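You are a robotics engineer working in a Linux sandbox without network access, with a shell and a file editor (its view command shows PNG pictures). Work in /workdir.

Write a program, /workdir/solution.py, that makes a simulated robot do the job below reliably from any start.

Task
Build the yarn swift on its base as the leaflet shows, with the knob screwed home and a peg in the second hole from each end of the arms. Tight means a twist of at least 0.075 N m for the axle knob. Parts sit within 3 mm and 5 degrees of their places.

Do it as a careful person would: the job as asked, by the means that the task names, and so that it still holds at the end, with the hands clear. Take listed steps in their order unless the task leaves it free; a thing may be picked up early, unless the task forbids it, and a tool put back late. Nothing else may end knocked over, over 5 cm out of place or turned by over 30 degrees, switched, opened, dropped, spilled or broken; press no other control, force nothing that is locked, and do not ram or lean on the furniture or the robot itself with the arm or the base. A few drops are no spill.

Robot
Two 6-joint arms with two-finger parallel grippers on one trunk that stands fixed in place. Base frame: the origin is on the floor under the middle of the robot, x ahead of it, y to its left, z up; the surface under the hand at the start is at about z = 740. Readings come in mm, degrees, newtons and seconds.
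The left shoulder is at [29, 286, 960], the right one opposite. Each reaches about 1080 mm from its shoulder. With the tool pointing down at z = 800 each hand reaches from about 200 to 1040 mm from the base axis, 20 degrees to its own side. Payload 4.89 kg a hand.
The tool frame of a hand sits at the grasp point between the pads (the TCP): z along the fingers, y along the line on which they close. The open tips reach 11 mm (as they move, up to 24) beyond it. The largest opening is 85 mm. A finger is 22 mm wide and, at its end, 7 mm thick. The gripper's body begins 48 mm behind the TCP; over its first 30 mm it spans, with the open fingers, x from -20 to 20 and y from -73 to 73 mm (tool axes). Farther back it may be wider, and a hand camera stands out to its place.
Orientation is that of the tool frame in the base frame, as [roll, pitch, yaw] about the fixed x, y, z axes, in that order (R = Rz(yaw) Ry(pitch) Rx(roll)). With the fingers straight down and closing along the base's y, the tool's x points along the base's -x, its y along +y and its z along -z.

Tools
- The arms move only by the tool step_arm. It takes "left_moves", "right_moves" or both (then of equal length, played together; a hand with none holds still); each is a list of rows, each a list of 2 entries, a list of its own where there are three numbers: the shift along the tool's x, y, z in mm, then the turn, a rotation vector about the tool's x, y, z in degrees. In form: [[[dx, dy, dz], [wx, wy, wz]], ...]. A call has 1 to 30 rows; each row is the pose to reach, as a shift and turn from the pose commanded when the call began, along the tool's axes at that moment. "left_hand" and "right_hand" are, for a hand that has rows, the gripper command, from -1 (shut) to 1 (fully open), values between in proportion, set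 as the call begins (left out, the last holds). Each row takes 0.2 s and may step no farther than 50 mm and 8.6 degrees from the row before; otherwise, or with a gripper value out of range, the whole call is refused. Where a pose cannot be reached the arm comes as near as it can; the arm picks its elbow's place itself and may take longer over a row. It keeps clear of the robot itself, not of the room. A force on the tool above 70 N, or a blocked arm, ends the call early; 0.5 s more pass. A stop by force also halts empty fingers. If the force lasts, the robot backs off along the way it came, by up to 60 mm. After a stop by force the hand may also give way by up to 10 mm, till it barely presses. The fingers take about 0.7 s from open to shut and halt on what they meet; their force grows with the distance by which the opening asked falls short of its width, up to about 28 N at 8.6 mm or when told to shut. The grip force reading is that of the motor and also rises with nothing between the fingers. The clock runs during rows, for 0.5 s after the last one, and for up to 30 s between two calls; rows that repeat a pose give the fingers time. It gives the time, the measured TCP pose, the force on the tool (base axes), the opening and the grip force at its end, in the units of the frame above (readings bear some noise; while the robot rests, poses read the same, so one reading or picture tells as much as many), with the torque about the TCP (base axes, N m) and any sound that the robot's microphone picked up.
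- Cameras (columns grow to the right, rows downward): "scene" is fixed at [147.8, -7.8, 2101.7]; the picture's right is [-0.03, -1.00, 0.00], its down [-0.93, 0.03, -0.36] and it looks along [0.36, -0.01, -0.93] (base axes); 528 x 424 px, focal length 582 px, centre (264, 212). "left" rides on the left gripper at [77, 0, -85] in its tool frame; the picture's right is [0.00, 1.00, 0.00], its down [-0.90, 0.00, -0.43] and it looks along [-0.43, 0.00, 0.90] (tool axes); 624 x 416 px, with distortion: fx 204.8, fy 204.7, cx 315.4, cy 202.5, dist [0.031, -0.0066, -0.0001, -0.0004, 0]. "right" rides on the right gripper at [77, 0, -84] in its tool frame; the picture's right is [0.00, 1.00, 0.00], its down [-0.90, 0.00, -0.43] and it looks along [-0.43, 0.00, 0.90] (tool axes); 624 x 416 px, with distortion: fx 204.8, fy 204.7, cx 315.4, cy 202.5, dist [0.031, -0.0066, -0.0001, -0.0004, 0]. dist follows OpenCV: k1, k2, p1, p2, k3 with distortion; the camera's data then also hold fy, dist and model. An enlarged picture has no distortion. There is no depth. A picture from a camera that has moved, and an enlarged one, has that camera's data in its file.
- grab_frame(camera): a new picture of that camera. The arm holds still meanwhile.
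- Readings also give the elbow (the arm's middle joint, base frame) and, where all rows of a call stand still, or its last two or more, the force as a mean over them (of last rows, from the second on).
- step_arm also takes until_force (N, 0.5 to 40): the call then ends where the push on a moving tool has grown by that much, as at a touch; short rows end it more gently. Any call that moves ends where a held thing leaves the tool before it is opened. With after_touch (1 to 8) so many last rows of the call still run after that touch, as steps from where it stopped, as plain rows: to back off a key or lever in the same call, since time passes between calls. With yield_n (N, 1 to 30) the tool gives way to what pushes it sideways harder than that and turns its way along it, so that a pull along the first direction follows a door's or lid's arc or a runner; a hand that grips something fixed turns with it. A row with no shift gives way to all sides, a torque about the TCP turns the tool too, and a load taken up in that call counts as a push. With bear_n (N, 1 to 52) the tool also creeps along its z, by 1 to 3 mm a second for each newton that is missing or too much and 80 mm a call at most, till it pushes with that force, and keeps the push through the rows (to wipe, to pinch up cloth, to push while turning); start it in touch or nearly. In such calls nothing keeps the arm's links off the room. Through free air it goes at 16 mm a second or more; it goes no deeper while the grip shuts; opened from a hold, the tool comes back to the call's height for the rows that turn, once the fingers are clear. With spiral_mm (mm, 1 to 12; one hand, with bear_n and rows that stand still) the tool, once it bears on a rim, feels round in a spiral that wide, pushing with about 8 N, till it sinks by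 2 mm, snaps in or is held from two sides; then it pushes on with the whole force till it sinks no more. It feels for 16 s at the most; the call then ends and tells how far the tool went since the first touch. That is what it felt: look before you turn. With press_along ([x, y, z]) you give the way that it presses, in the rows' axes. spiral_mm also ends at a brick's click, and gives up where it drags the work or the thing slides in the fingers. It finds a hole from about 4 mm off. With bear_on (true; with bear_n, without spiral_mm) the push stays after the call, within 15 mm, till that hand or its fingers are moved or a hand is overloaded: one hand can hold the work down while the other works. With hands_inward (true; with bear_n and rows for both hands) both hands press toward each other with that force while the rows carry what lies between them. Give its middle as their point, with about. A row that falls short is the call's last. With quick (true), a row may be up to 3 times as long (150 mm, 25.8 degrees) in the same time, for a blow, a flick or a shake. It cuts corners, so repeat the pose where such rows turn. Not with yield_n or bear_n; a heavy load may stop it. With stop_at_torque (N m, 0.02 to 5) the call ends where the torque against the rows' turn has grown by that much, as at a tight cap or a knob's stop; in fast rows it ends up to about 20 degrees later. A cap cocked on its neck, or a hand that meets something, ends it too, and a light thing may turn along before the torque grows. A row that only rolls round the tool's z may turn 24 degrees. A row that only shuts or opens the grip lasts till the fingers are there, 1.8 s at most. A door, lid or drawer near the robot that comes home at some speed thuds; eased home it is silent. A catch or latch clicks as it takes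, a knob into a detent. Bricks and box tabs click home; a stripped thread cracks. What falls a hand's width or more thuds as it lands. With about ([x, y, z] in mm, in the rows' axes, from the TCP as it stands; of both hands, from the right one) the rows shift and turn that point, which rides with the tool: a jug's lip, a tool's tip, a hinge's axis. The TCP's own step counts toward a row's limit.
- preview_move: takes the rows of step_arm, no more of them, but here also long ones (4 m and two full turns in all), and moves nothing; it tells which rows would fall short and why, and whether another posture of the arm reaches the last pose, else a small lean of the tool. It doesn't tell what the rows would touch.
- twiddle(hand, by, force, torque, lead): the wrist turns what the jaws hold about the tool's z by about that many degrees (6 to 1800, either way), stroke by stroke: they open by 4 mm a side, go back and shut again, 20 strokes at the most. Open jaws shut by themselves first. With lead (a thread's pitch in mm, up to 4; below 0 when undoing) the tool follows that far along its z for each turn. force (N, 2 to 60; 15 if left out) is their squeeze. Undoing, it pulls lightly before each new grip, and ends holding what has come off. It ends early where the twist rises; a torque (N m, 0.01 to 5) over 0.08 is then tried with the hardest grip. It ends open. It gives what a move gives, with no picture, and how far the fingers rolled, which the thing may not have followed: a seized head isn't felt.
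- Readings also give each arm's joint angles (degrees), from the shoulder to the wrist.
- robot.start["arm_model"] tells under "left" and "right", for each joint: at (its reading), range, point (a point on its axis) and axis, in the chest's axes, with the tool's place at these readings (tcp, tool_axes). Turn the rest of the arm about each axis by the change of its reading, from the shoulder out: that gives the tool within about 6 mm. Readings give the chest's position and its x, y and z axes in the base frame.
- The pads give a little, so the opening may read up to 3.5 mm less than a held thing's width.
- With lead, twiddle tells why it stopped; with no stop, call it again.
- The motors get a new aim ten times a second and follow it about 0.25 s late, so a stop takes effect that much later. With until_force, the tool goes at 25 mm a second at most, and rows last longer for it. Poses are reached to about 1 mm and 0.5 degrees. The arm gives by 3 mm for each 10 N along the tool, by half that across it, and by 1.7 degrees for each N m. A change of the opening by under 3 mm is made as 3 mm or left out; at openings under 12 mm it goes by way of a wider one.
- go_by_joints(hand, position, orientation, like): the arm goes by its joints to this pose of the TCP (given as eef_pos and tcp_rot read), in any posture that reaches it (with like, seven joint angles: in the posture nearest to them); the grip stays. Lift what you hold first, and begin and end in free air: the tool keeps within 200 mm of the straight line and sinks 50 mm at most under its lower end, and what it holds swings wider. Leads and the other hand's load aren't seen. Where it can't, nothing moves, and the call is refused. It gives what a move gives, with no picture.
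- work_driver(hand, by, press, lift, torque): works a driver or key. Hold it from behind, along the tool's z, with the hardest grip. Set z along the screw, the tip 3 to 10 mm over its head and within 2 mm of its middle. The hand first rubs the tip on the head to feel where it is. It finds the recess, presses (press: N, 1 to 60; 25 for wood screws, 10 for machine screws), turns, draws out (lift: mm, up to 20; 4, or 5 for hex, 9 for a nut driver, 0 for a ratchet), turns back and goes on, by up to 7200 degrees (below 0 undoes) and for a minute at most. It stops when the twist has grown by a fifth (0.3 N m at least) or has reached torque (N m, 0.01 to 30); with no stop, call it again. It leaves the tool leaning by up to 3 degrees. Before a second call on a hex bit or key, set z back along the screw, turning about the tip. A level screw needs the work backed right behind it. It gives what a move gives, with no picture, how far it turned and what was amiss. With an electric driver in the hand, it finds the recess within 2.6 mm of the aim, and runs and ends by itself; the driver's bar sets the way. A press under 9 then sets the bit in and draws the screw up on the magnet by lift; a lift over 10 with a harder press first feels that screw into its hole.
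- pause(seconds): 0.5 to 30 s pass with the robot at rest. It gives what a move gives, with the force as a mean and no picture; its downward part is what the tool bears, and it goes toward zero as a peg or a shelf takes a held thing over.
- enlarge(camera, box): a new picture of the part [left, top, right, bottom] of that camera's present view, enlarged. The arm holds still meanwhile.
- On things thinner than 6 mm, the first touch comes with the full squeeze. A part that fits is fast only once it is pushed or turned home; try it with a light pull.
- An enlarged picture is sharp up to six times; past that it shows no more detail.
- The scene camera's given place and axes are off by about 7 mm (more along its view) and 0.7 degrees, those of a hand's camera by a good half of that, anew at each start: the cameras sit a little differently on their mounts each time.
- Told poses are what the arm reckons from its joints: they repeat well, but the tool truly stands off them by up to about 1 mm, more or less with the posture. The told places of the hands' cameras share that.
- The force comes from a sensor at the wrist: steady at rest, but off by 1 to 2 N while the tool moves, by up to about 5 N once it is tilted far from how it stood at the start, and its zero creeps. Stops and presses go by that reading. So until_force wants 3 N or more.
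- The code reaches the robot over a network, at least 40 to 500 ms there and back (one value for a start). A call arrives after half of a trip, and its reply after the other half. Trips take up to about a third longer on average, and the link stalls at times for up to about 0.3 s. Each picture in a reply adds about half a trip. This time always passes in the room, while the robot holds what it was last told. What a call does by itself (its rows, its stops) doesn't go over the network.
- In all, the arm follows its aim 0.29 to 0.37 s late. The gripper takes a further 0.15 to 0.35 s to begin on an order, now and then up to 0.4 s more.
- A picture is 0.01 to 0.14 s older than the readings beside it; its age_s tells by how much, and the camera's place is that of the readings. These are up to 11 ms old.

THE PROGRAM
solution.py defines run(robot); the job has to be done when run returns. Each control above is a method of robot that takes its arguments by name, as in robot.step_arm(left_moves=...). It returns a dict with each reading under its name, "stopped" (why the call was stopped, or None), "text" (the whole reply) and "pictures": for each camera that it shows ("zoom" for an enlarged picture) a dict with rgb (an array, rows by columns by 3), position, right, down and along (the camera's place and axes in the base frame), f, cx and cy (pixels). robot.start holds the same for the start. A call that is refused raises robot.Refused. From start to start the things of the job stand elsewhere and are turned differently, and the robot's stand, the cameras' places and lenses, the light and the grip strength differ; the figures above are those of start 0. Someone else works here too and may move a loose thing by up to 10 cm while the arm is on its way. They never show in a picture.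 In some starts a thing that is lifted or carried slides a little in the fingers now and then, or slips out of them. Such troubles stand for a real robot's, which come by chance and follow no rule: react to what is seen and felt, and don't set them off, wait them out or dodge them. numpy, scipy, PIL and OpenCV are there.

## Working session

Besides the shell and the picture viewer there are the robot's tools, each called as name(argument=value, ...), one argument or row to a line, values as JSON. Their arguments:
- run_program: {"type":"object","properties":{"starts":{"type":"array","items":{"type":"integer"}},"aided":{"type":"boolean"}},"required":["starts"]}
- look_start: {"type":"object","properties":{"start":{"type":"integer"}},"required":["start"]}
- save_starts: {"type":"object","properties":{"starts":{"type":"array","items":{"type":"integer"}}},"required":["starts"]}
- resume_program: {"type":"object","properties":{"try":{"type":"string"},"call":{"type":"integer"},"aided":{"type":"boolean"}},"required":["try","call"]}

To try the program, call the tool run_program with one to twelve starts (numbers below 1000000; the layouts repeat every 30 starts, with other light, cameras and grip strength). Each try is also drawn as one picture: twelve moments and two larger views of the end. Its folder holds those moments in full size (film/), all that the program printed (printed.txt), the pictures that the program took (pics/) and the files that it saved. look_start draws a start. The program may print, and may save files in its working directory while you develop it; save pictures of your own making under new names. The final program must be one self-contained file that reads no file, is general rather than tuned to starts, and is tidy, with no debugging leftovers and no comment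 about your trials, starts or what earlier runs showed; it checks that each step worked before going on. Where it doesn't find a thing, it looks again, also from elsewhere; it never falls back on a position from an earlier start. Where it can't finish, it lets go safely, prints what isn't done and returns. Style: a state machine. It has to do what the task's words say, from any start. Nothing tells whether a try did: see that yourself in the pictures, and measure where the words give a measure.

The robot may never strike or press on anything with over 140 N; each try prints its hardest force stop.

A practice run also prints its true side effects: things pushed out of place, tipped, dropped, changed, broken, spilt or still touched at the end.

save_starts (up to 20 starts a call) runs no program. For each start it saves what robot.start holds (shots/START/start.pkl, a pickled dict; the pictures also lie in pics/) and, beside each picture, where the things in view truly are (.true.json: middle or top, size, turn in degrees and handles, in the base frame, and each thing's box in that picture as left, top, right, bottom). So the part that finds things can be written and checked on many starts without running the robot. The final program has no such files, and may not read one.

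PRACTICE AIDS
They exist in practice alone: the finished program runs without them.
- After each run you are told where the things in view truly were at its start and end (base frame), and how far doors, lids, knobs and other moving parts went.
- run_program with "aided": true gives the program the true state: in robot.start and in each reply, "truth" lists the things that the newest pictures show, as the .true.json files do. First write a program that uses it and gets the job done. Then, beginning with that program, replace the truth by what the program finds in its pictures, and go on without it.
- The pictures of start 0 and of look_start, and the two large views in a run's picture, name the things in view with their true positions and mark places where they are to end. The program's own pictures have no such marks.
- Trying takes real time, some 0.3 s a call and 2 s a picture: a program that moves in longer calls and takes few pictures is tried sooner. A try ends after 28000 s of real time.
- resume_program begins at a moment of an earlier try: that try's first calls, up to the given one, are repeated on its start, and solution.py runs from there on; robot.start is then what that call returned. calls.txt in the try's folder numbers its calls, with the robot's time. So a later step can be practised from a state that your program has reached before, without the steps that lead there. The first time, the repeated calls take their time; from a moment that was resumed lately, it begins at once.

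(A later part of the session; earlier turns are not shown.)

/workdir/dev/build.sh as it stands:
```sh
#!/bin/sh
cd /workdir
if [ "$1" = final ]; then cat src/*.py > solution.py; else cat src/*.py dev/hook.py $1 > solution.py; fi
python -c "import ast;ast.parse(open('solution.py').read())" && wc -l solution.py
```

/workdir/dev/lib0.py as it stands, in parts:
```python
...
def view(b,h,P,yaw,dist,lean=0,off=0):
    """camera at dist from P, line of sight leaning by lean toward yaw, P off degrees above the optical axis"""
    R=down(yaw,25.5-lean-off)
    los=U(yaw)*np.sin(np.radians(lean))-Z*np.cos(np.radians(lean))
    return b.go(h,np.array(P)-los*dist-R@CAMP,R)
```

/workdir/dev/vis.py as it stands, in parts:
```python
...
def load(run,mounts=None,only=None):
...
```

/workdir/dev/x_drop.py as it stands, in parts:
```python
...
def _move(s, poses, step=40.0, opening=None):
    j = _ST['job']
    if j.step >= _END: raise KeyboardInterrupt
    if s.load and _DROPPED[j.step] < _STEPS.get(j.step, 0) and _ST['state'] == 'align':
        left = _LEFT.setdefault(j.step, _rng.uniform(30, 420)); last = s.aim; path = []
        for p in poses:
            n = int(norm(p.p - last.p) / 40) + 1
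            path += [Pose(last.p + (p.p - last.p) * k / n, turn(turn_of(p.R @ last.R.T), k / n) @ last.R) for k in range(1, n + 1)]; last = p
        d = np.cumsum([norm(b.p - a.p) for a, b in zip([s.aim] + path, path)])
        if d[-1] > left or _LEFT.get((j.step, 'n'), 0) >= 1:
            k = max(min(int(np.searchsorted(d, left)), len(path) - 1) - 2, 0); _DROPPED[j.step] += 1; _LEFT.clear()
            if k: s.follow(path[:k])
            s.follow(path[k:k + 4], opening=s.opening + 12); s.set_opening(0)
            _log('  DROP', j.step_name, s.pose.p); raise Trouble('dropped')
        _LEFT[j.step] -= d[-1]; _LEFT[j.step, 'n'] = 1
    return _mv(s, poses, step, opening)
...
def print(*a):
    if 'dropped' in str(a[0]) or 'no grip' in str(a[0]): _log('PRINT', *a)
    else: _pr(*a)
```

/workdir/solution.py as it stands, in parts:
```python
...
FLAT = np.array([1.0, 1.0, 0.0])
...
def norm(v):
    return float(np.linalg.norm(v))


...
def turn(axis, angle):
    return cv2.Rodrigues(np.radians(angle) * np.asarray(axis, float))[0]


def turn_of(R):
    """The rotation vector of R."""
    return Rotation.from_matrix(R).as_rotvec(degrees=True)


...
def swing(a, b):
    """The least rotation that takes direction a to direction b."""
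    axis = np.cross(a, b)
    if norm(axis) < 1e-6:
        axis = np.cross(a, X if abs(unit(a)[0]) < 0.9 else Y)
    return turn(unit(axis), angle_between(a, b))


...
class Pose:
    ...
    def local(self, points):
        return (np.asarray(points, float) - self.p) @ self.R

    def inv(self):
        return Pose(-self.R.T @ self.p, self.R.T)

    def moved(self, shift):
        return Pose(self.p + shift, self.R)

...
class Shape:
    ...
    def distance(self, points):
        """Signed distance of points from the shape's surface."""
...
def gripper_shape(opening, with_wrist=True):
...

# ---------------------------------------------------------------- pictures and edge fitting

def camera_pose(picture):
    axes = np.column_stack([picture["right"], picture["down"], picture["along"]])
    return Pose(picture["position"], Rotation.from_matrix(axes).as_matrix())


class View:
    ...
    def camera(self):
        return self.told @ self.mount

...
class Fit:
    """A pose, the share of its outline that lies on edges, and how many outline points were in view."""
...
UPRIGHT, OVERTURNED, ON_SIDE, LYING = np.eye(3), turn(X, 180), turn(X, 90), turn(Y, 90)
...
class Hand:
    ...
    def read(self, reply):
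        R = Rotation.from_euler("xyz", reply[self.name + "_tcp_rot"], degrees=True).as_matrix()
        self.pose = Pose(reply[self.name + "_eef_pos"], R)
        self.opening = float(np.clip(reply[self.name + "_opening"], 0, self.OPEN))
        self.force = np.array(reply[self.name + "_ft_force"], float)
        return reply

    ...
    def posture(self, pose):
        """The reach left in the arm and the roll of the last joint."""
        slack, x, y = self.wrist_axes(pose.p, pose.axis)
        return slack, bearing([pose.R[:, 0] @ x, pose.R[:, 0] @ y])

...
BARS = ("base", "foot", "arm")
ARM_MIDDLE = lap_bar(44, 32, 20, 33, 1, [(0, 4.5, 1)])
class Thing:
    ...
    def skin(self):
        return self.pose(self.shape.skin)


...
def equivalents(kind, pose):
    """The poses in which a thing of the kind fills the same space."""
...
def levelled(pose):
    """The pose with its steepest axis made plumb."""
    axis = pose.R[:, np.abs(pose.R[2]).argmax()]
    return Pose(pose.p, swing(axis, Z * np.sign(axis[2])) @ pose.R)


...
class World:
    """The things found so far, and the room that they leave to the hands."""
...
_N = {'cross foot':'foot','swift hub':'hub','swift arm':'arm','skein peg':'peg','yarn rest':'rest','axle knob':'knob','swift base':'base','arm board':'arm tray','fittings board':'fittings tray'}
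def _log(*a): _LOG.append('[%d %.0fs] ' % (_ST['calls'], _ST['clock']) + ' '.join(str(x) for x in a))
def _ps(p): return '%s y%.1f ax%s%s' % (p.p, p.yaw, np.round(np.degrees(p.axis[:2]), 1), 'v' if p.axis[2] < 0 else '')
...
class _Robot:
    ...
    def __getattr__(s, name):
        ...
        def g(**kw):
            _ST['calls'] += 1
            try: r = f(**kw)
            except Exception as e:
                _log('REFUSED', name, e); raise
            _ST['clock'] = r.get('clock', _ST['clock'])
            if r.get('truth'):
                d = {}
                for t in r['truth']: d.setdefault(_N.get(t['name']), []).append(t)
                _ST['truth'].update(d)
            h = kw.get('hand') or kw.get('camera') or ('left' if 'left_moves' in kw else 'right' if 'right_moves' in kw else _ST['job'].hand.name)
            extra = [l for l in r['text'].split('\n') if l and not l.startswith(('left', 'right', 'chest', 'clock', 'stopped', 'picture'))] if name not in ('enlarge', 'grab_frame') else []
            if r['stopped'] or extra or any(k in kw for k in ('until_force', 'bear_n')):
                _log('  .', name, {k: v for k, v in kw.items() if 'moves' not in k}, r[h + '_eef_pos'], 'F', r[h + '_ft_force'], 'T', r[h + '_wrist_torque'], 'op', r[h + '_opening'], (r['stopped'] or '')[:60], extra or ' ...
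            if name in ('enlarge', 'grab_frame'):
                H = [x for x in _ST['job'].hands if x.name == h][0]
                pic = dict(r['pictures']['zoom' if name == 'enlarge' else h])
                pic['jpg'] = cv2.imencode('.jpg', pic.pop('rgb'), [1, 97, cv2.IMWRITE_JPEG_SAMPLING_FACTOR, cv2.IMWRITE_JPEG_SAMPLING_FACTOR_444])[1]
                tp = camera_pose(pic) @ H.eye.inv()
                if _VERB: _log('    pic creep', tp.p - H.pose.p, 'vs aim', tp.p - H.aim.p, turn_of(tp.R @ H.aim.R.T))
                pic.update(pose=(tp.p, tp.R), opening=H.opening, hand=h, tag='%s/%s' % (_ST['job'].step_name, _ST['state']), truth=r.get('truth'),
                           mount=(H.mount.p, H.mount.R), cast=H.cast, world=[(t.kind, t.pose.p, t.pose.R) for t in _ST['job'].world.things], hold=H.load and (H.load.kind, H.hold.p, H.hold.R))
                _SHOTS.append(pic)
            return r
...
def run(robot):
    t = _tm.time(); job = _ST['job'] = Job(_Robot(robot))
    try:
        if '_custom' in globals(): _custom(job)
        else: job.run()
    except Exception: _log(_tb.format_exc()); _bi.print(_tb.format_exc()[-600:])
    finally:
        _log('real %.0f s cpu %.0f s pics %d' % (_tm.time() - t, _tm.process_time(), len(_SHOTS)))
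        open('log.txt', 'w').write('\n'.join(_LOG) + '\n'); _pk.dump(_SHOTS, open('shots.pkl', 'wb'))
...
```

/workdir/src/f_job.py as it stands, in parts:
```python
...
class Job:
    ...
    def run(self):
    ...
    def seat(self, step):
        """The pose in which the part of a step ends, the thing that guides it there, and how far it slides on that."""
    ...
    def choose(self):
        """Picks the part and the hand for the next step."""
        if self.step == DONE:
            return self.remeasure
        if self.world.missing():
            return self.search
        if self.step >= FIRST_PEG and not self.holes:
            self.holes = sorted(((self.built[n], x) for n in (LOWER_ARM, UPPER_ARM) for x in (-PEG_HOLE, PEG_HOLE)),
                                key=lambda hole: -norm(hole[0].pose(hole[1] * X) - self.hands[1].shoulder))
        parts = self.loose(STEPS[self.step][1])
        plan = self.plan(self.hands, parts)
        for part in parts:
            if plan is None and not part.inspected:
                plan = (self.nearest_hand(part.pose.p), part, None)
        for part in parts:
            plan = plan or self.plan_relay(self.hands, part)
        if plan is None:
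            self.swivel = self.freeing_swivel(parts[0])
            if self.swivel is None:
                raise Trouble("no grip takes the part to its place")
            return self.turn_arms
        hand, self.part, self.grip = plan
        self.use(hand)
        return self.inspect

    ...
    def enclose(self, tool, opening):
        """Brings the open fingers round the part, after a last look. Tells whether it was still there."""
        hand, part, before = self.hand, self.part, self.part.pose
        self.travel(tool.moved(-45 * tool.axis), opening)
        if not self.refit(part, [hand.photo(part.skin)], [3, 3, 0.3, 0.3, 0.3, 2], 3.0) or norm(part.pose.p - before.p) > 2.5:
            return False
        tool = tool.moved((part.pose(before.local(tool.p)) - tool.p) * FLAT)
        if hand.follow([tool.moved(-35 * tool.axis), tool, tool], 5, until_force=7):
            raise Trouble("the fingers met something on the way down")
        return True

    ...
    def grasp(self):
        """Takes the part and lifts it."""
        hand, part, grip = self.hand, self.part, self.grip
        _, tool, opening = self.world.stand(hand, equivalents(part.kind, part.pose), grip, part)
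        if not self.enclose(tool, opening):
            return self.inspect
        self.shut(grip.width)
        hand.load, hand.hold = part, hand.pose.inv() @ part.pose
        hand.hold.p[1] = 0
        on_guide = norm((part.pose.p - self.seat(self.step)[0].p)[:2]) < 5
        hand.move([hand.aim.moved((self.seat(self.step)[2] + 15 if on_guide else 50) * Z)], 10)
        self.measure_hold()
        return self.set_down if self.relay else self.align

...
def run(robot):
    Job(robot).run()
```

run_program(
  starts=[8,9,10,11,12,14,15,16],
  aided=true,
)

```text
start 8: the program ran to its end; ended at 65 s after 32 calls; force stops 0; side effects: none; picture: runs/018_start8/film.png
truly, at the start (base frame, mm): cross foot middle [613.0, 277.0, 760.0], turned 6.0 degrees; swift hub middle [532.0, -220.0, 765.0], turned -90.0 degrees; swift arm middle [645.0, 348.0, 758.0], turned 6.0 degrees; swift arm middle [639.0, 410.0, 758.0], turned 6.0 degrees; skein peg middle [747.0, -201.0, 807.0], turned -90.0 degrees; yarn rest middle [604.0, -230.0, 755.0], turned -90.0 degrees; skein peg middle [747.0, -247.0, 807.0], turned -90.0 degrees; yarn rest middle [587.0, -306.0, 755.0], turned -90.0 degrees; skein peg middle [747.0, -293.0, 807.0], turned -90.0 degrees; yarn rest middle [672.0, -230.0, 755.0], turned -90.0 degrees; skein peg middle [747.0, -339.0, 807.0], turned -90.0 degrees; yarn rest middle [526.0, -297.0, 755.0], turned 9.0 degrees; axle knob middle [564.0, -360.0, 758.0], turned -103.0 degrees; fittings board middle [632.0, -270.0, 754.0], turned -90.0 degrees; arm board middle [646.0, 343.0, 746.0], turned -84.0 degrees; swift base middle [652.0, 50.0, 786.0], turned -90.0 degrees
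truly, at the end (base frame, mm): cross foot middle [613.0, 277.0, 760.0], turned 6.0 degrees; swift hub middle [532.0, -220.0, 765.0], turned -90.0 degrees; swift arm middle [645.0, 348.0, 758.0], turned 6.0 degrees; swift arm middle [639.0, 410.0, 758.0], turned 6.0 degrees; skein peg middle [747.0, -201.0, 807.0], turned -90.0 degrees; yarn rest middle [604.0, -230.0, 755.0], turned -90.0 degrees; skein peg middle [747.0, -247.0, 807.0], turned -90.0 degrees; yarn rest middle [587.0, -306.0, 755.0], turned -90.0 degrees; skein peg middle [747.0, -293.0, 807.0], turned -90.0 degrees; yarn rest middle [672.0, -230.0, 755.0], turned -90.0 degrees; skein peg middle [747.0, -339.0, 807.0], turned -90.0 degrees; yarn rest middle [526.0, -297.0, 755.0], turned 9.0 degrees; axle knob middle [564.0, -360.0, 758.0], turned -103.0 degrees; fittings board middle [632.0, -270.0, 754.0], turned -90.0 degrees; arm board middle [646.0, 343.0, 746.0], turned -84.0 degrees; towel middle [961.0, -512.0, 760.0], its own corners [[1015.0, -598.0, 741.0], [1010.0, -500.0, 741.0], [922.0, -445.0, 741.0], [894.0, -516.0, 741.0]], 17% lying open
:
  File "solution.py", line 1640, in run
    if '_custom' in globals(): _custom(job)
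                               ~~~~~~~^^^^^
  File "solution.py", line 1667, in _custom
    try: job.run()
         ~~~~~~~^^
  File "solution.py", line 997, in run
    state = state()
  File "solution.py", line 1602, in g
    r = f(s, *a, **k)
  File "solution.py", line 1216, in survey
    self.world.take_stock(view_sets, COUNTS)
    ~~~~~~~~~~~~~~~~~~~~~^^^^^^^^^^^^^^^^^^^
  File "solution.py", line 1602, in g
    r = f(s, *a, **k)
TypeError: World.take_stock() takes 2 positional arguments but 3 were given

start 9: the program ran to its end; ended at 52 s after 32 calls; force stops 0; side effects: none; picture: runs/018_start9/film.png
truly, at the start (base frame, mm): cross foot middle [628.0, 333.0, 760.0], turned 2.0 degrees; swift hub middle [508.0, -262.0, 765.0], turned 76.0 degrees; swift arm middle [666.0, 401.0, 758.0], turned 2.0 degrees; swift arm middle [664.0, 464.0, 758.0], turned 2.0 degrees; skein peg middle [720.0, -202.0, 807.0], turned -88.0 degrees; yarn rest middle [578.0, -237.0, 755.0], turned -88.0 degrees; skein peg middle [722.0, -248.0, 807.0], turned -88.0 degrees; yarn rest middle [562.0, -347.0, 755.0], turned -96.0 degrees; skein peg middle [724.0, -294.0, 807.0], turned -88.0 degrees; yarn rest middle [648.0, -210.0, 755.0], turned -8.0 degrees; skein peg middle [726.0, -340.0, 807.0], turned -88.0 degrees; yarn rest middle [642.0, -337.0, 755.0], turned 31.0 degrees; axle knob middle [486.0, -333.0, 758.0], turned 132.0 degrees; arm board middle [666.0, 396.0, 746.0], turned -88.0 degrees; fittings board middle [608.0, -276.0, 754.0], turned -88.0 degrees; swift base middle [652.0, 50.0, 786.0], turned -90.0 degrees
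truly, at the end (base frame, mm): cross foot middle [628.0, 333.0, 760.0], turned 2.0 degrees; swift hub middle [508.0, -262.0, 765.0], turned 76.0 degrees; swift arm middle [666.0, 401.0, 758.0], turned 2.0 degrees; swift arm middle [664.0, 464.0, 758.0], turned 2.0 degrees; skein peg middle [720.0, -202.0, 807.0], turned -88.0 degrees; yarn rest middle [578.0, -237.0, 755.0], turned -88.0 degrees; skein peg middle [722.0, -248.0, 807.0], turned -88.0 degrees; yarn rest middle [562.0, -347.0, 755.0], turned -96.0 degrees; skein peg middle [724.0, -294.0, 807.0], turned -88.0 degrees; yarn rest middle [648.0, -210.0, 755.0], turned -8.0 degrees; skein peg middle [726.0, -340.0, 807.0], turned -88.0 degrees; yarn rest middle [642.0, -337.0, 755.0], turned 31.0 degrees; axle knob middle [486.0, -333.0, 758.0], turned 132.0 degrees; fittings board middle [608.0, -276.0, 754.0], turned -88.0 degrees; arm board middle [666.0, 396.0, 746.0], turned -88.0 degrees; towel middle [961.0, -512.0, 760.0], its own corners [[1015.0, -598.0, 741.0], [1010.0, -500.0, 741.0], [922.0, -445.0, 741.0], [894.0, -516.0, 741.0]], 17% lying open
:
  File "solution.py", line 1640, in run
    if '_custom' in globals(): _custom(job)
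                               ~~~~~~~^^^^^
  File "solution.py", line 1667, in _custom
    try: job.run()
         ~~~~~~~^^
  File "solution.py", line 997, in run
    state = state()
  File "solution.py", line 1602, in g
    r = f(s, *a, **k)
  File "solution.py", line 1216, in survey
    self.world.take_stock(view_sets, COUNTS)
    ~~~~~~~~~~~~~~~~~~~~~^^^^^^^^^^^^^^^^^^^
  File "solution.py", line 1602, in g
    r = f(s, *a, **k)
TypeError: World.take_stock() takes 2 positional arguments but 3 were given

start 10: the program ran to its end; ended at 55 s after 32 calls; force stops 0; side effects: none; picture: runs/018_start10/film.png
truly, at the start (base frame, mm): cross foot middle [743.0, 212.0, 760.0], turned -1.0 degrees; swift hub middle [672.0, -253.0, 765.0], turned -94.0 degrees; swift arm middle [785.0, 278.0, 758.0], turned -1.0 degrees; swift arm middle [786.0, 341.0, 758.0], turned -1.0 degrees; skein peg middle [887.0, -247.0, 807.0], turned -94.0 degrees; yarn rest middle [743.0, -267.0, 755.0], turned -94.0 degrees; skein peg middle [885.0, -293.0, 807.0], turned -94.0 degrees; yarn rest middle [738.0, -347.0, 755.0], turned -94.0 degrees; skein peg middle [882.0, -339.0, 807.0], turned -94.0 degrees; yarn rest middle [824.0, -250.0, 755.0], turned -171.0 degrees; skein peg middle [879.0, -385.0, 807.0], turned -94.0 degrees; yarn rest middle [797.0, -370.0, 755.0], turned -80.0 degrees; axle knob middle [677.0, -382.0, 758.0], turned -82.0 degrees; arm board middle [785.0, 273.0, 746.0], turned -91.0 degrees; fittings board middle [768.0, -309.0, 754.0], turned -94.0 degrees; swift base middle [802.0, 0.0, 786.0], turned -90.0 degrees
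truly, at the end (base frame, mm): cross foot middle [743.0, 212.0, 760.0], turned -1.0 degrees; swift hub middle [672.0, -253.0, 765.0], turned -94.0 degrees; swift arm middle [785.0, 278.0, 758.0], turned -1.0 degrees; swift arm middle [786.0, 341.0, 758.0], turned -1.0 degrees; skein peg middle [887.0, -247.0, 807.0], turned -94.0 degrees; yarn rest middle [743.0, -267.0, 755.0], turned -94.0 degrees; skein peg middle [885.0, -293.0, 807.0], turned -94.0 degrees; yarn rest middle [738.0, -347.0, 755.0], turned -94.0 degrees; skein peg middle [882.0, -339.0, 807.0], turned -94.0 degrees; yarn rest middle [824.0, -250.0, 755.0], turned -171.0 degrees; skein peg middle [879.0, -385.0, 807.0], turned -94.0 degrees; yarn rest middle [797.0, -370.0, 755.0], turned -80.0 degrees; axle knob middle [677.0, -382.0, 758.0], turned -82.0 degrees; fittings board middle [768.0, -309.0, 754.0], turned -94.0 degrees; towel middle [1111.0, -562.0, 760.0], its own corners [[1165.0, -648.0, 741.0], [1160.0, -550.0, 741.0], [1072.0, -495.0, 741.0], [1044.0, -566.0, 741.0]], 17% lying open
:
  File "solution.py", line 1640, in run
    if '_custom' in globals(): _custom(job)
                               ~~~~~~~^^^^^
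  File "solution.py", line 1667, in _custom
    try: job.run()
         ~~~~~~~^^
  File "solution.py", line 997, in run
    state = state()
  File "solution.py", line 1602, in g
    r = f(s, *a, **k)
  File "solution.py", line 1216, in survey
    self.world.take_stock(view_sets, COUNTS)
    ~~~~~~~~~~~~~~~~~~~~~^^^^^^^^^^^^^^^^^^^
  File "solution.py", line 1602, in g
    r = f(s, *a, **k)
TypeError: World.take_stock() takes 2 positional arguments but 3 were given

start 11: the program ran to its end; ended at 58 s after 32 calls; force stops 0; side effects: none; picture: runs/018_start11/film.png
truly, at the start (base frame, mm): cross foot middle [698.0, 323.0, 762.0], turned -155.0 degrees; swift hub middle [632.0, -170.0, 765.0], turned -90.0 degrees; swift arm middle [756.0, 440.0, 758.0], turned 5.0 degrees; swift arm middle [751.0, 502.0, 758.0], turned 5.0 degrees; skein peg middle [847.0, -151.0, 807.0], turned -90.0 degrees; yarn rest middle [704.0, -180.0, 755.0], turned -90.0 degrees; skein peg middle [847.0, -197.0, 807.0], turned -90.0 degrees; yarn rest middle [704.0, -260.0, 755.0], turned -90.0 degrees; skein peg middle [847.0, -243.0, 807.0], turned -90.0 degrees; yarn rest middle [772.0, -180.0, 755.0], turned -90.0 degrees; skein peg middle [847.0, -289.0, 807.0], turned -90.0 degrees; yarn rest middle [772.0, -260.0, 755.0], turned -90.0 degrees; axle knob middle [607.0, -297.0, 758.0], turned -86.0 degrees; fittings board middle [732.0, -220.0, 754.0], turned -90.0 degrees; arm board middle [756.0, 435.0, 746.0], turned -85.0 degrees; swift base middle [752.0, 100.0, 786.0], turned -90.0 degrees
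truly, at the end (base frame, mm): cross foot middle [698.0, 323.0, 762.0], turned -155.0 degrees; swift hub middle [632.0, -170.0, 765.0], turned -90.0 degrees; swift arm middle [756.0, 440.0, 758.0], turned 5.0 degrees; swift arm middle [751.0, 502.0, 758.0], turned 5.0 degrees; skein peg middle [847.0, -151.0, 807.0], turned -90.0 degrees; yarn rest middle [704.0, -180.0, 755.0], turned -90.0 degrees; skein peg middle [847.0, -197.0, 807.0], turned -90.0 degrees; yarn rest middle [704.0, -260.0, 755.0], turned -90.0 degrees; skein peg middle [847.0, -243.0, 807.0], turned -90.0 degrees; yarn rest middle [772.0, -180.0, 755.0], turned -90.0 degrees; skein peg middle [847.0, -289.0, 807.0], turned -90.0 degrees; yarn rest middle [772.0, -260.0, 755.0], turned -90.0 degrees; axle knob middle [607.0, -297.0, 758.0], turned -86.0 degrees; fittings board middle [732.0, -220.0, 754.0], turned -90.0 degrees; towel middle [1061.0, -462.0, 760.0], its own corners [[1115.0, -548.0, 741.0], [1110.0, -450.0, 741.0], [1022.0, -395.0, 741.0], [994.0, -466.0, 741.0]], 17% lying open
:
  File "solution.py", line 1640, in run
    if '_custom' in globals(): _custom(job)
                               ~~~~~~~^^^^^
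  File "solution.py", line 1667, in _custom
    try: job.run()
         ~~~~~~~^^
  File "solution.py", line 997, in run
    state = state()
  File "solution.py", line 1602, in g
    r = f(s, *a, **k)
  File "solution.py", line 1216, in survey
    self.world.take_stock(view_sets, COUNTS)
    ~~~~~~~~~~~~~~~~~~~~~^^^^^^^^^^^^^^^^^^^
  File "solution.py", line 1602, in g
    r = f(s, *a, **k)
TypeError: World.take_stock() takes 2 positional arguments but 3 were given

start 12: the program ran to its end; ended at 50 s after 32 calls; force stops 0; side effects: none; picture: runs/018_start12/film.png
truly, at the start (base frame, mm): cross foot middle [695.0, 187.0, 760.0], turned 5.0 degrees; swift hub middle [563.0, -343.0, 765.0], turned -94.0 degrees; swift arm middle [729.0, 257.0, 758.0], turned 5.0 degrees; swift arm middle [723.0, 320.0, 758.0], turned 5.0 degrees; skein peg middle [778.0, -340.0, 807.0], turned -94.0 degrees; yarn rest middle [643.0, -377.0, 755.0], turned -80.0 degrees; skein peg middle [775.0, -386.0, 807.0], turned -94.0 degrees; yarn rest middle [578.0, -409.0, 755.0], turned -9.0 degrees; skein peg middle [771.0, -432.0, 807.0], turned -94.0 degrees; yarn rest middle [711.0, -369.0, 755.0], turned -161.0 degrees; skein peg middle [768.0, -478.0, 807.0], turned -94.0 degrees; yarn rest middle [698.0, -476.0, 755.0], turned 170.0 degrees; axle knob middle [570.0, -466.0, 758.0], turned 48.0 degrees; fittings board middle [658.0, -400.0, 754.0], turned -94.0 degrees; swift base middle [702.0, -100.0, 786.0], turned -90.0 degrees; arm board middle [729.0, 252.0, 746.0], turned -85.0 degrees
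truly, at the end (base frame, mm): cross foot middle [695.0, 187.0, 760.0], turned 5.0 degrees; swift hub middle [563.0, -343.0, 765.0], turned -94.0 degrees; swift arm middle [729.0, 257.0, 758.0], turned 5.0 degrees; swift arm middle [723.0, 320.0, 758.0], turned 5.0 degrees; skein peg middle [778.0, -340.0, 807.0], turned -94.0 degrees; yarn rest middle [643.0, -377.0, 755.0], turned -80.0 degrees; skein peg middle [775.0, -386.0, 807.0], turned -94.0 degrees; yarn rest middle [578.0, -409.0, 755.0], turned -9.0 degrees; skein peg middle [771.0, -432.0, 807.0], turned -94.0 degrees; yarn rest middle [711.0, -369.0, 755.0], turned -161.0 degrees; skein peg middle [768.0, -478.0, 807.0], turned -94.0 degrees; yarn rest middle [698.0, -476.0, 755.0], turned 170.0 degrees; axle knob middle [570.0, -466.0, 758.0], turned 48.0 degrees; fittings board middle [658.0, -400.0, 754.0], turned -94.0 degrees; towel middle [1011.0, -662.0, 760.0], its own corners [[1065.0, -748.0, 741.0], [1060.0, -650.0, 741.0], [972.0, -595.0, 741.0], [944.0, -666.0, 741.0]], 17% lying open
:
  File "solution.py", line 1640, in run
    if '_custom' in globals(): _custom(job)
                               ~~~~~~~^^^^^
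  File "solution.py", line 1667, in _custom
    try: job.run()
         ~~~~~~~^^
  File "solution.py", line 997, in run
    state = state()
  File "solution.py", line 1602, in g
    r = f(s, *a, **k)
  File "solution.py", line 1216, in survey
    self.world.take_stock(view_sets, COUNTS)
    ~~~~~~~~~~~~~~~~~~~~~^^^^^^^^^^^^^^^^^^^
  File "solution.py", line 1602, in g
    r = f(s, *a, **k)
TypeError: World.take_stock() takes 2 positional arguments but 3 were given

start 14: the program ran to its end; ended at 64 s after 32 calls; force stops 0; side effects: none; picture: runs/018_start14/film.png
truly, at the start (base frame, mm): cross foot middle [798.0, 173.0, 762.0], turned 168.0 degrees; swift hub middle [676.0, -389.0, 765.0], turned -39.0 degrees; swift arm middle [794.0, 268.0, 758.0], turned 1.0 degrees; swift arm middle [793.0, 331.0, 758.0], turned 1.0 degrees; skein peg middle [891.0, -331.0, 807.0], turned -83.0 degrees; yarn rest middle [753.0, -376.0, 755.0], turned -83.0 degrees; skein peg middle [897.0, -377.0, 807.0], turned -83.0 degrees; yarn rest middle [762.0, -456.0, 755.0], turned -83.0 degrees; skein peg middle [902.0, -423.0, 807.0], turned -83.0 degrees; yarn rest middle [827.0, -328.0, 755.0], turned 99.0 degrees; skein peg middle [907.0, -468.0, 807.0], turned -83.0 degrees; yarn rest middle [829.0, -448.0, 755.0], turned -83.0 degrees; axle knob middle [684.0, -455.0, 758.0], turned 13.0 degrees; fittings board middle [785.0, -413.0, 754.0], turned -83.0 degrees; arm board middle [794.0, 263.0, 746.0], turned -89.0 degrees
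truly, at the end (base frame, mm): cross foot middle [798.0, 173.0, 762.0], turned 168.0 degrees; swift hub middle [676.0, -389.0, 765.0], turned -39.0 degrees; swift arm middle [794.0, 268.0, 758.0], turned 1.0 degrees; swift arm middle [793.0, 331.0, 758.0], turned 1.0 degrees; skein peg middle [891.0, -331.0, 807.0], turned -83.0 degrees; yarn rest middle [753.0, -376.0, 755.0], turned -83.0 degrees; skein peg middle [897.0, -377.0, 807.0], turned -83.0 degrees; yarn rest middle [762.0, -456.0, 755.0], turned -83.0 degrees; skein peg middle [902.0, -423.0, 807.0], turned -83.0 degrees; yarn rest middle [827.0, -328.0, 755.0], turned 99.0 degrees; skein peg middle [907.0, -468.0, 807.0], turned -83.0 degrees; yarn rest middle [829.0, -448.0, 755.0], turned -83.0 degrees; axle knob middle [684.0, -455.0, 758.0], turned 13.0 degrees; fittings board middle [785.0, -413.0, 754.0], turned -83.0 degrees; towel middle [1111.0, -662.0, 760.0], its own corners [[1165.0, -748.0, 741.0], [1160.0, -650.0, 741.0], [1072.0, -595.0, 741.0], [1044.0, -666.0, 741.0]], 17% lying open
:
  File "solution.py", line 1640, in run
    if '_custom' in globals(): _custom(job)
                               ~~~~~~~^^^^^
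  File "solution.py", line 1667, in _custom
    try: job.run()
         ~~~~~~~^^
  File "solution.py", line 997, in run
    state = state()
  File "solution.py", line 1602, in g
    r = f(s, *a, **k)
  File "solution.py", line 1216, in survey
    self.world.take_stock(view_sets, COUNTS)
    ~~~~~~~~~~~~~~~~~~~~~^^^^^^^^^^^^^^^^^^^
  File "solution.py", line 1602, in g
    r = f(s, *a, **k)
TypeError: World.take_stock() takes 2 positional arguments but 3 were given

start 15: the program ran to its end; ended at 61 s after 32 calls; force stops 0; side effects: none; picture: runs/018_start15/film.png
truly, at the start (base frame, mm): cross foot middle [751.0, 362.0, 760.0], turned -7.0 degrees; swift hub middle [665.0, -195.0, 765.0], turned -105.0 degrees; swift arm middle [799.0, 423.0, 758.0], turned -7.0 degrees; swift arm middle [807.0, 486.0, 758.0], turned -7.0 degrees; skein peg middle [897.0, -151.0, 807.0], turned -90.0 degrees; yarn rest middle [754.0, -180.0, 755.0], turned -90.0 degrees; skein peg middle [897.0, -197.0, 807.0], turned -90.0 degrees; yarn rest middle [754.0, -260.0, 755.0], turned -90.0 degrees; skein peg middle [897.0, -243.0, 807.0], turned -90.0 degrees; yarn rest middle [822.0, -180.0, 755.0], turned -90.0 degrees; skein peg middle [897.0, -289.0, 807.0], turned -90.0 degrees; yarn rest middle [822.0, -260.0, 755.0], turned -90.0 degrees; axle knob middle [702.0, -303.0, 758.0], turned 18.0 degrees; arm board middle [799.0, 419.0, 746.0], turned -97.0 degrees; fittings board middle [782.0, -220.0, 754.0], turned -90.0 degrees; swift base middle [802.0, 100.0, 786.0], turned -90.0 degrees
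truly, at the end (base frame, mm): cross foot middle [751.0, 362.0, 760.0], turned -7.0 degrees; swift hub middle [665.0, -195.0, 765.0], turned -105.0 degrees; swift arm middle [799.0, 423.0, 758.0], turned -7.0 degrees; swift arm middle [807.0, 486.0, 758.0], turned -7.0 degrees; skein peg middle [897.0, -151.0, 807.0], turned -90.0 degrees; yarn rest middle [754.0, -180.0, 755.0], turned -90.0 degrees; skein peg middle [897.0, -197.0, 807.0], turned -90.0 degrees; yarn rest middle [754.0, -260.0, 755.0], turned -90.0 degrees; skein peg middle [897.0, -243.0, 807.0], turned -90.0 degrees; yarn rest middle [822.0, -180.0, 755.0], turned -90.0 degrees; skein peg middle [897.0, -289.0, 807.0], turned -90.0 degrees; yarn rest middle [822.0, -260.0, 755.0], turned -90.0 degrees; axle knob middle [702.0, -303.0, 758.0], turned 18.0 degrees; fittings board middle [782.0, -220.0, 754.0], turned -90.0 degrees; towel middle [1111.0, -462.0, 760.0], its own corners [[1165.0, -548.0, 741.0], [1160.0, -450.0, 741.0], [1072.0, -395.0, 741.0], [1044.0, -466.0, 741.0]], 17% lying open
:
  File "solution.py", line 1640, in run
    if '_custom' in globals(): _custom(job)
                               ~~~~~~~^^^^^
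  File "solution.py", line 1667, in _custom
    try: job.run()
         ~~~~~~~^^
  File "solution.py", line 997, in run
    state = state()
  File "solution.py", line 1602, in g
    r = f(s, *a, **k)
  File "solution.py", line 1216, in survey
    self.world.take_stock(view_sets, COUNTS)
    ~~~~~~~~~~~~~~~~~~~~~^^^^^^^^^^^^^^^^^^^
  File "solution.py", line 1602, in g
    r = f(s, *a, **k)
TypeError: World.take_stock() takes 2 positional arguments but 3 were given

start 16: the program ran to its end; ended at 64 s after 32 calls; force stops 0; side effects: none; picture: runs/018_start16/film.png
truly, at the start (base frame, mm): cross foot middle [772.0, 226.0, 762.0], turned -161.0 degrees; swift hub middle [621.0, -264.0, 765.0], turned -90.0 degrees; swift arm middle [747.0, 321.0, 758.0], turned 3.0 degrees; swift arm middle [744.0, 384.0, 758.0], turned 3.0 degrees; skein peg middle [836.0, -247.0, 807.0], turned -90.0 degrees; yarn rest middle [688.0, -254.0, 755.0], turned 88.0 degrees; skein peg middle [836.0, -293.0, 807.0], turned -90.0 degrees; yarn rest middle [693.0, -355.0, 755.0], turned -90.0 degrees; skein peg middle [836.0, -339.0, 807.0], turned -90.0 degrees; yarn rest middle [759.0, -247.0, 755.0], turned 10.0 degrees; skein peg middle [835.0, -385.0, 807.0], turned -90.0 degrees; yarn rest middle [764.0, -377.0, 755.0], turned -15.0 degrees; axle knob middle [621.0, -359.0, 758.0], turned -90.0 degrees; arm board middle [748.0, 316.0, 746.0], turned -87.0 degrees; swift base middle [752.0, 0.0, 786.0], turned -90.0 degrees; fittings board middle [721.0, -315.0, 754.0], turned -90.0 degrees
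truly, at the end (base frame, mm): cross foot middle [772.0, 226.0, 762.0], turned -161.0 degrees; swift hub middle [621.0, -264.0, 765.0], turned -90.0 degrees; swift arm middle [747.0, 321.0, 758.0], turned 3.0 degrees; swift arm middle [744.0, 384.0, 758.0], turned 3.0 degrees; skein peg middle [836.0, -247.0, 807.0], turned -90.0 degrees; yarn rest middle [688.0, -254.0, 755.0], turned 88.0 degrees; skein peg middle [836.0, -293.0, 807.0], turned -90.0 degrees; yarn rest middle [693.0, -355.0, 755.0], turned -90.0 degrees; skein peg middle [836.0, -339.0, 807.0], turned -90.0 degrees; yarn rest middle [759.0, -247.0, 755.0], turned 10.0 degrees; skein peg middle [835.0, -385.0, 807.0], turned -90.0 degrees; yarn rest middle [764.0, -377.0, 755.0], turned -15.0 degrees; axle knob middle [621.0, -359.0, 758.0], turned -90.0 degrees; fittings board middle [721.0, -315.0, 754.0], turned -90.0 degrees; towel middle [1061.0, -562.0, 760.0], its own corners [[1115.0, -648.0, 741.0], [1110.0, -550.0, 741.0], [1022.0, -495.0, 741.0], [994.0, -566.0, 741.0]], 17% lying open
:
  File "solution.py", line 1640, in run
    if '_custom' in globals(): _custom(job)
                               ~~~~~~~^^^^^
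  File "solution.py", line 1667, in _custom
    try: job.run()
         ~~~~~~~^^
  File "solution.py", line 997, in run
    state = state()
  File "solution.py", line 1602, in g
    r = f(s, *a, **k)
  File "solution.py", line 1216, in survey
    self.world.take_stock(view_sets, COUNTS)
    ~~~~~~~~~~~~~~~~~~~~~^^^^^^^^^^^^^^^^^^^
  File "solution.py", line 1602, in g
    r = f(s, *a, **k)
TypeError: World.take_stock() takes 2 positional arguments but 3 were given
```

```bash
cd /workdir && sed -i 's/self.world.take_stock(view_sets, COUNTS)/self.world.take_stock(view_sets)/' src/f_job.py && cat > dev/mock.py <<'E'
"""Offline logic test of solution.py (dev build): ideal arm, ideal vision, random landings of dropped parts."""
import sys,pickle,glob,json,os,time
os.makedirs('/tmp/mock',exist_ok=True); SRC=open('/workdir/solution.py').read(); os.chdir('/tmp/mock')
exec(compile(SRC,'solution.py','exec'))
cv2.setNumThreads(1)
start=int(sys.argv[1]); seed=int(sys.argv[2]) if len(sys.argv)>2 else 0; rng=np.random.default_rng(seed); _rng=np.random.default_rng(seed)
S=pickle.load(open('/workdir/shots/%d/start.pkl'%start,'rb'))
T={}
for f in glob.glob('/workdir/shots/%d/pics/*.true.json'%start):
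    d=json.load(open(f))
    for t in (d if isinstance(d,list) else d['things']):
        if t['name'] in _N: T[t['name'],tuple(t['centre'])]=t
TRUE=[]
for (n,c),t in T.items():
    k=_N[n]; p=np.array(c,float); yaw=t['yaw']
    if k=='base': p[2]=752
    if 'tray' in k: p[2]=748; yaw+=90
    TRUE.append(Thing(k,Pose(p,turn(Z,yaw))))
arms=sorted([t for t in TRUE if t.kind=='arm'],key=lambda t:t.pose.p[1]); arms[1].pose=arms[1].pose@Pose(R=OVERTURNED)
assert len(TRUE)==16,len(TRUE)
def nearest(shape,guess,reach):
    c=[t for t in TRUE if t.shape is shape or (shape is ARM_MIDDLE and t.kind=='arm')]
    t=min(c,key=lambda t:norm(t.pose.p-guess.p))
    pose=min(equivalents(t.kind,t.pose) if 'tray' not in t.kind else [t.pose],key=lambda p:norm(turn_of(p.R@guess.R.T)))
    if t.kind not in BARS and 'tray' not in t.kind: pose=Pose(pose.p,swing(guess.axis,pose.axis)@guess.R)
    return pose if norm(pose.p-guess.p)<2.5*reach+2 and norm(turn_of(pose.R@guess.R.T))<25 else None
def _fp(views,shape,guess,spread,reach=4.0,others=(),frame=None,calibrate=False):
    p=nearest(shape,guess,reach); return Fit(p,0.75,200) if p else Fit(guess,0.1,200)
def guesses(view,kind,lies,floor,count): return [t.pose for t in TRUE if t.kind==kind and norm((t.pose.p-view.camera.p)[:2])<450]
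def standing_pegs(views,floor): return []
def colour_match(*a): return 0.9
def colour_cast(*a): return np.zeros(2)
def land(t):
    """A random resting pose near where it was let go."""
    w=World(); w.things=[x for x in TRUE if x is not t]
    lies={'peg':[LYING],'rest':[UPRIGHT],'hub':[UPRIGHT]*3+[LYING],'knob':[UPRIGHT,OVERTURNED,turn(Y,50)]}.get(t.kind) or [levelled(t.pose).R]*3+[t.pose.R@ON_SIDE,t.pose.R@OVERTURNED]*int(os.environ.get('FLIP',0))
    for n in range(500):
        R=turn(Z,rng.uniform(0,360) if t.kind not in BARS else rng.normal(0,15+n))@lies[rng.integers(len(lies))]
        p=t.pose.p*FLAT+rng.normal(0,30+n/2,3)*FLAT
        for floor in (740,748):
            pose=Pose(p+(floor+0.3-(t.shape.skin@R.T)[:,2].min())*Z,R); pts=pose(t.shape.skin)
            if min(x.shape.distance(x.pose.local(pts)).min() for x in w.things)>0 and pts[:,0].max()<BASE.pose.p[0]+175: t.pose=pose; _log('  LANDS',t.kind,_ps(pose)); return
BASE=[t for t in TRUE if t.kind=='base'][0]
class Fake:
    Refused=type('Refused',(Exception,),{}); start=S
    def __init__(s):
        s.pose={};s.op={};s.held={};s.eye={};s.clock=0
        for h in('left','right'):
            s.pose[h]=Pose(S[h+'_eef_pos'],Rotation.from_euler('xyz',S[h+'_tcp_rot'],degrees=True).as_matrix()); s.op[h]=85; s.held[h]=None; s.eye[h]=s.pose[h].inv()@camera_pose(S['pictures'][h])
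    def reply(s,stopped=None,**k):
        r=dict(stopped=stopped,text='',clock=s.clock,**k)
        for h in s.pose: r.update({h+'_eef_pos':s.pose[h].p.round(2).tolist(),h+'_tcp_rot':Rotation.from_matrix(s.pose[h].R).as_euler('xyz',degrees=True),h+'_opening':s.op[h],h+'_ft_force':[0,0,0],h+'_wrist_torque':[0,0,0]})
        return r
    def grip(s,h,op):
        j=_ST['job']
        if s.held[h] and op>s.op[h]+2:
            t=s.held[h][0]; s.held[h]=None
            if not any(x and x[0] is t for x in s.held.values()):
                if _ST['state']=='align': land(t)
                elif _ST['state']=='set_down':
                    if t.kind in BARS: t.pose=levelled(t.pose)
        if not s.held[h] and op<5:
            tip=s.pose[h](15*Z); t=min((t for t in TRUE if 'tray' not in t.kind),key=lambda t:t.shape.distance(t.pose.local([tip]))[0]+20*(t.kind!=j.part.kind))
            if t.shape.distance(t.pose.local([tip]))[0]<12 and _ST['state']!='align':
                ext=s.pose[h].local(t.skin); s.held[h]=(t,s.pose[h].inv()@t.pose); s.op[h]=float(np.ptp(ext[np.abs(ext[:,0])<12][:,1])); return
        if not s.held[h]: s.op[h]=op
    def step_arm(s,**k):
        j=_ST['job']; stopped=None
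        for h in s.pose:
            if h+'_moves' not in k: continue
            rows=k[h+'_moves']; assert 1<=len(rows)<=30; p0=last=s.pose[h]; H=[x for x in j.hands if x.name==h][0]
            if h+'_hand' in k: s.grip(h,(k[h+'_hand']+1)/2*85)
            for d,w in rows:
                p=p0@Pose(d,turn(np.array(w),1)); assert norm(p.p-last.p)<=50 and norm(turn_of(p.R@last.R.T))<=8.6; last=p; s.clock+=0.2
                if H.posture(p)[0]<0 or abs(H.posture(p)[1])>178: _log('  UNREACHABLE',_ST['state'],np.array(H.posture(p)))
                t=s.held[h] and s.held[h][0]
                if t and 'until_force' in k and _ST['state'] in('insert','set_down'):
                    q=p@s.held[h][1]
                    floor=q.p[2]-j.seat(j.step)[0].p[2]-9*(t.kind=='knob') if _ST['state']=='insert' else q(t.shape.skin)[:,2].min()-(748 if any(x.shape.distance(x.pose.local([q.p*FLAT+744*Z]))[0]<0 for x in TRUE if 'tray' in x.kind) else 740)
                    if floor<0: p=p.moved(-floor*Z); stopped='the force on the tool changed'
                s.pose[h]=p
                if t:
                    old=t.pose; t.pose=p@s.held[h][1]
                    if _ST['state']=='turn_arms':
                        for x in TRUE:
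                            if x is not t and x.kind in('arm','peg','rest') and x.pose.p[2]>800 and norm((x.pose.p-BASE.pose.p)[:2])<135: x.pose=t.pose@old.inv()@x.pose
                pts=p(gripper_shape(round(s.op[h])).skin)
                if t and _ST['state'] not in('insert','grasp','turn_arms','release','recover'): pts=np.concatenate([pts,t.skin])
                for x in TRUE:
                    if x is not t and norm(x.pose.p-p.p)<420:
                        d=x.shape.distance(x.pose.local(pts)).min()
                        if d<-1.5: _log('  COLLISION',_ST['state'],x.kind,'%.0f'%d)
                if stopped: break
        s.clock+=0.5; return s.reply(stopped)
    def pause(s,seconds): s.clock+=seconds; return s.reply()
    def twiddle(s,hand,**k):
        t=[t for t in TRUE if t.kind=='knob'][0]; t.pose=Pose(BASE.pose.p+78*Z); s.held[hand]=None; s.op[hand]=48
        for x in TRUE:
            if x.kind=='arm': x.pose=Pose(BASE.pose.p,turn(Z,4))@Pose(-BASE.pose.p)@x.pose
        return s.reply('torque')
    def grab_frame(s,camera,box=None):
        c=s.pose[camera]@s.eye[camera]; pic=dict(rgb=np.zeros((16,24,3),np.uint8),position=c.p,right=c.R[:,0],down=c.R[:,1],along=c.R[:,2],f=8,cx=12,cy=8)
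        return s.reply(pictures={camera:pic,'zoom':pic})
    enlarge=grab_frame
if os.environ.get('STEPS'): _STEPS,_END=eval(os.environ['STEPS']),99
t0=time.time(); run(Fake()); os.replace('log.txt','log_%d_%d.txt'%(start,seed))
L='\n'.join(_LOG); print(start,seed,'cpu %.0f'%(time.time()-t0),'collisions',L.count('COLLISION'),'unreachable',L.count('UNREACHABLE'),'set_down',L.count(' set_down '),'turn',L.count(' turn_arms '))
E
(cat dev/x_drop.py; echo "_STEPS, _END = ({k: 1 for k in range(5, 13)}, 99) if _rng.random() < 0.45 else ({k: 2 for k in range(5)}, 5)") > /tmp/x.py; dev/build.sh /tmp/x.py; head -c 400 shots/8/pics/000_scene.true.json; STEPS='{}' timeout 280 python dev/mock.py 8 2>&1 | tail -12 | cut -c1-200
```

```text
1673 solution.py
{"time_s": 0.0, "things": [{"name": "cross foot", "centre": [613.0, 277.0, 760.0], "size": [260.0, 45.0, 24.0], "yaw": 6.0, "tilt": 0, "foot_top_z": [748.0, 772.0], "box": [148, 172, 198, 296]}, {"name": "swift hub", "centre": [532.0, -220.0, 765.0], "size": [48.0, 48.0, 35.0], "yaw": -90.0, "tilt": 0, "foot_top_z": [748.0, 783.0], "box": [397, 224, 424, 248]}, {"name": "swift arm", "centre": [645The yarn swift is built.
8 0 cpu 78 collisions 0 unreachable 0 set_down 0 turn 1
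```

```bash
cd /workdir && (STEPS='{k:1 for k in range(13)}' timeout 560 python dev/mock.py 8 1 2>&1 | tail -6 | cut -c1-200 & STEPS='{k:1 for k in range(13)}' timeout 560 python dev/mock.py 15 2 2>&1 | tail -6 | cut -c1-200; wait)
```

```text
Not done: peg 3, peg 4, yarn rest 1, yarn rest 2, yarn rest 3, yarn rest 4
15 2 cpu 128 collisions 0 unreachable 0 set_down 3 turn 1
Not done: peg 3, peg 4, yarn rest 1, yarn rest 2, yarn rest 3, yarn rest 4
8 1 cpu 128 collisions 1 unreachable 0 set_down 3 turn 0
```

```bash
cd /tmp/mock; for f in log_8_1.txt log_15_2.txt; do grep -E "LANDS|COLL|PRINT|set_down|turn_arms|  plan" $f | tail -n +14 | cut -d']' -f2- | cut -c1-110 | uniq | head -22; echo; done
```

```text
 PRINT lower arm: dropped
   plan right arm [542.76 -93.31 750.3 ] y-3.0 ax[-0.  0.] grip 0
   plan left arm [639. 410. 758.] y6.0 ax[ 0. -0.]v grip 18
   LANDS arm [612.53 449.34 758.3 ] y-84.5 ax[-0. -0.]v
 PRINT upper arm: dropped
   plan left arm [612.53 449.34 758.3 ] y-84.5 ax[-0. -0.]v grip 18
   plan right knob [ 564. -360.  758.] y-103.0 ax[0. 0.] grip 0
   LANDS knob [ 615.38 -127.32  755.13] y26.0 ax[39.4 19.3]
 PRINT knob: dropped
   plan right knob [ 626.07 -135.    758.  ] y0.0 ax[0. 0.] grip 0
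   plan right knob [ 615.38 -127.32  755.13] y26.0 ax[39.4 19.3] grip 1
 == knob set_down right pic 101
   COLLISION set_down fittings tray -2
   plan right knob [ 626.06 -135.    750.  ] y105.0 ax[0. 0.] grip 0
   plan right peg [ 747. -339.  807.] y-90.0 ax[0. 0.] grip 1
   LANDS peg [ 728.59 -398.42  747.3 ] y-11.5 ax[ 56.1 -11.4]
 PRINT peg 1: dropped
   plan right peg [ 747. -293.  807.] y-90.0 ax[0. 0.] grip 1
   plan right peg [ 747. -247.  807.] y-90.0 ax[0. 0.] grip 0
   LANDS peg [ 677.14 -108.25  747.3 ] y-12.7 ax[ 55.9 -12.6]
 PRINT peg 2: dropped
   plan right peg [ 747. -201.  807.] y-90.0 ax[0. 0.] grip 0

 PRINT lower arm: dropped
   plan left arm [542.5  170.65 750.3 ] y109.4 ax[ 0. -0.] grip 0
   plan left arm [807. 486. 758.] y-7.0 ax[-0. -0.]v grip 18
   LANDS arm [700.72 281.22 750.3 ] y-1.7 ax[ 0. -0.]v
 PRINT upper arm: dropped
   plan left arm [700.72 281.22 750.3 ] y-1.7 ax[ 0. -0.]v grip 18
   plan left knob [747.62 -85.   758.  ] y0.0 ax[0. 0.] grip 0
   plan right knob [ 702. -303.  758.] y18.0 ax[0. 0.] grip 0
 == knob set_down right pic 92
   plan left knob [747.62 -85.   750.  ] y30.0 ax[0. 0.] grip 0
   LANDS knob [721.61  50.06 755.13] y80.8 ax[ 7.  43.3]
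 PRINT knob: dropped
 == knob turn_arms left pic 103
   plan left knob [687.62  35.   758.  ] y0.0 ax[0. 0.] grip 0
   plan right knob [721.61  50.06 755.13] y80.8 ax[ 7.  43.3] grip 1
 == knob set_down right pic 110
   plan left knob [687.62  35.   750.  ] y60.0 ax[-0. -0.] grip 0
   plan right peg [ 897. -289.  807.] y-90.0 ax[0. 0.] grip 2
   LANDS peg [ 873.39 -339.92  747.3 ] y-8.9 ax[56.6 -8.9]
 PRINT peg 1: dropped
   plan right peg [ 897. -243.  807.] y-90.0 ax[0. 0.] grip 2
   plan right peg [ 897. -197.  807.] y-90.0 ax[0. 0.] grip 2
```

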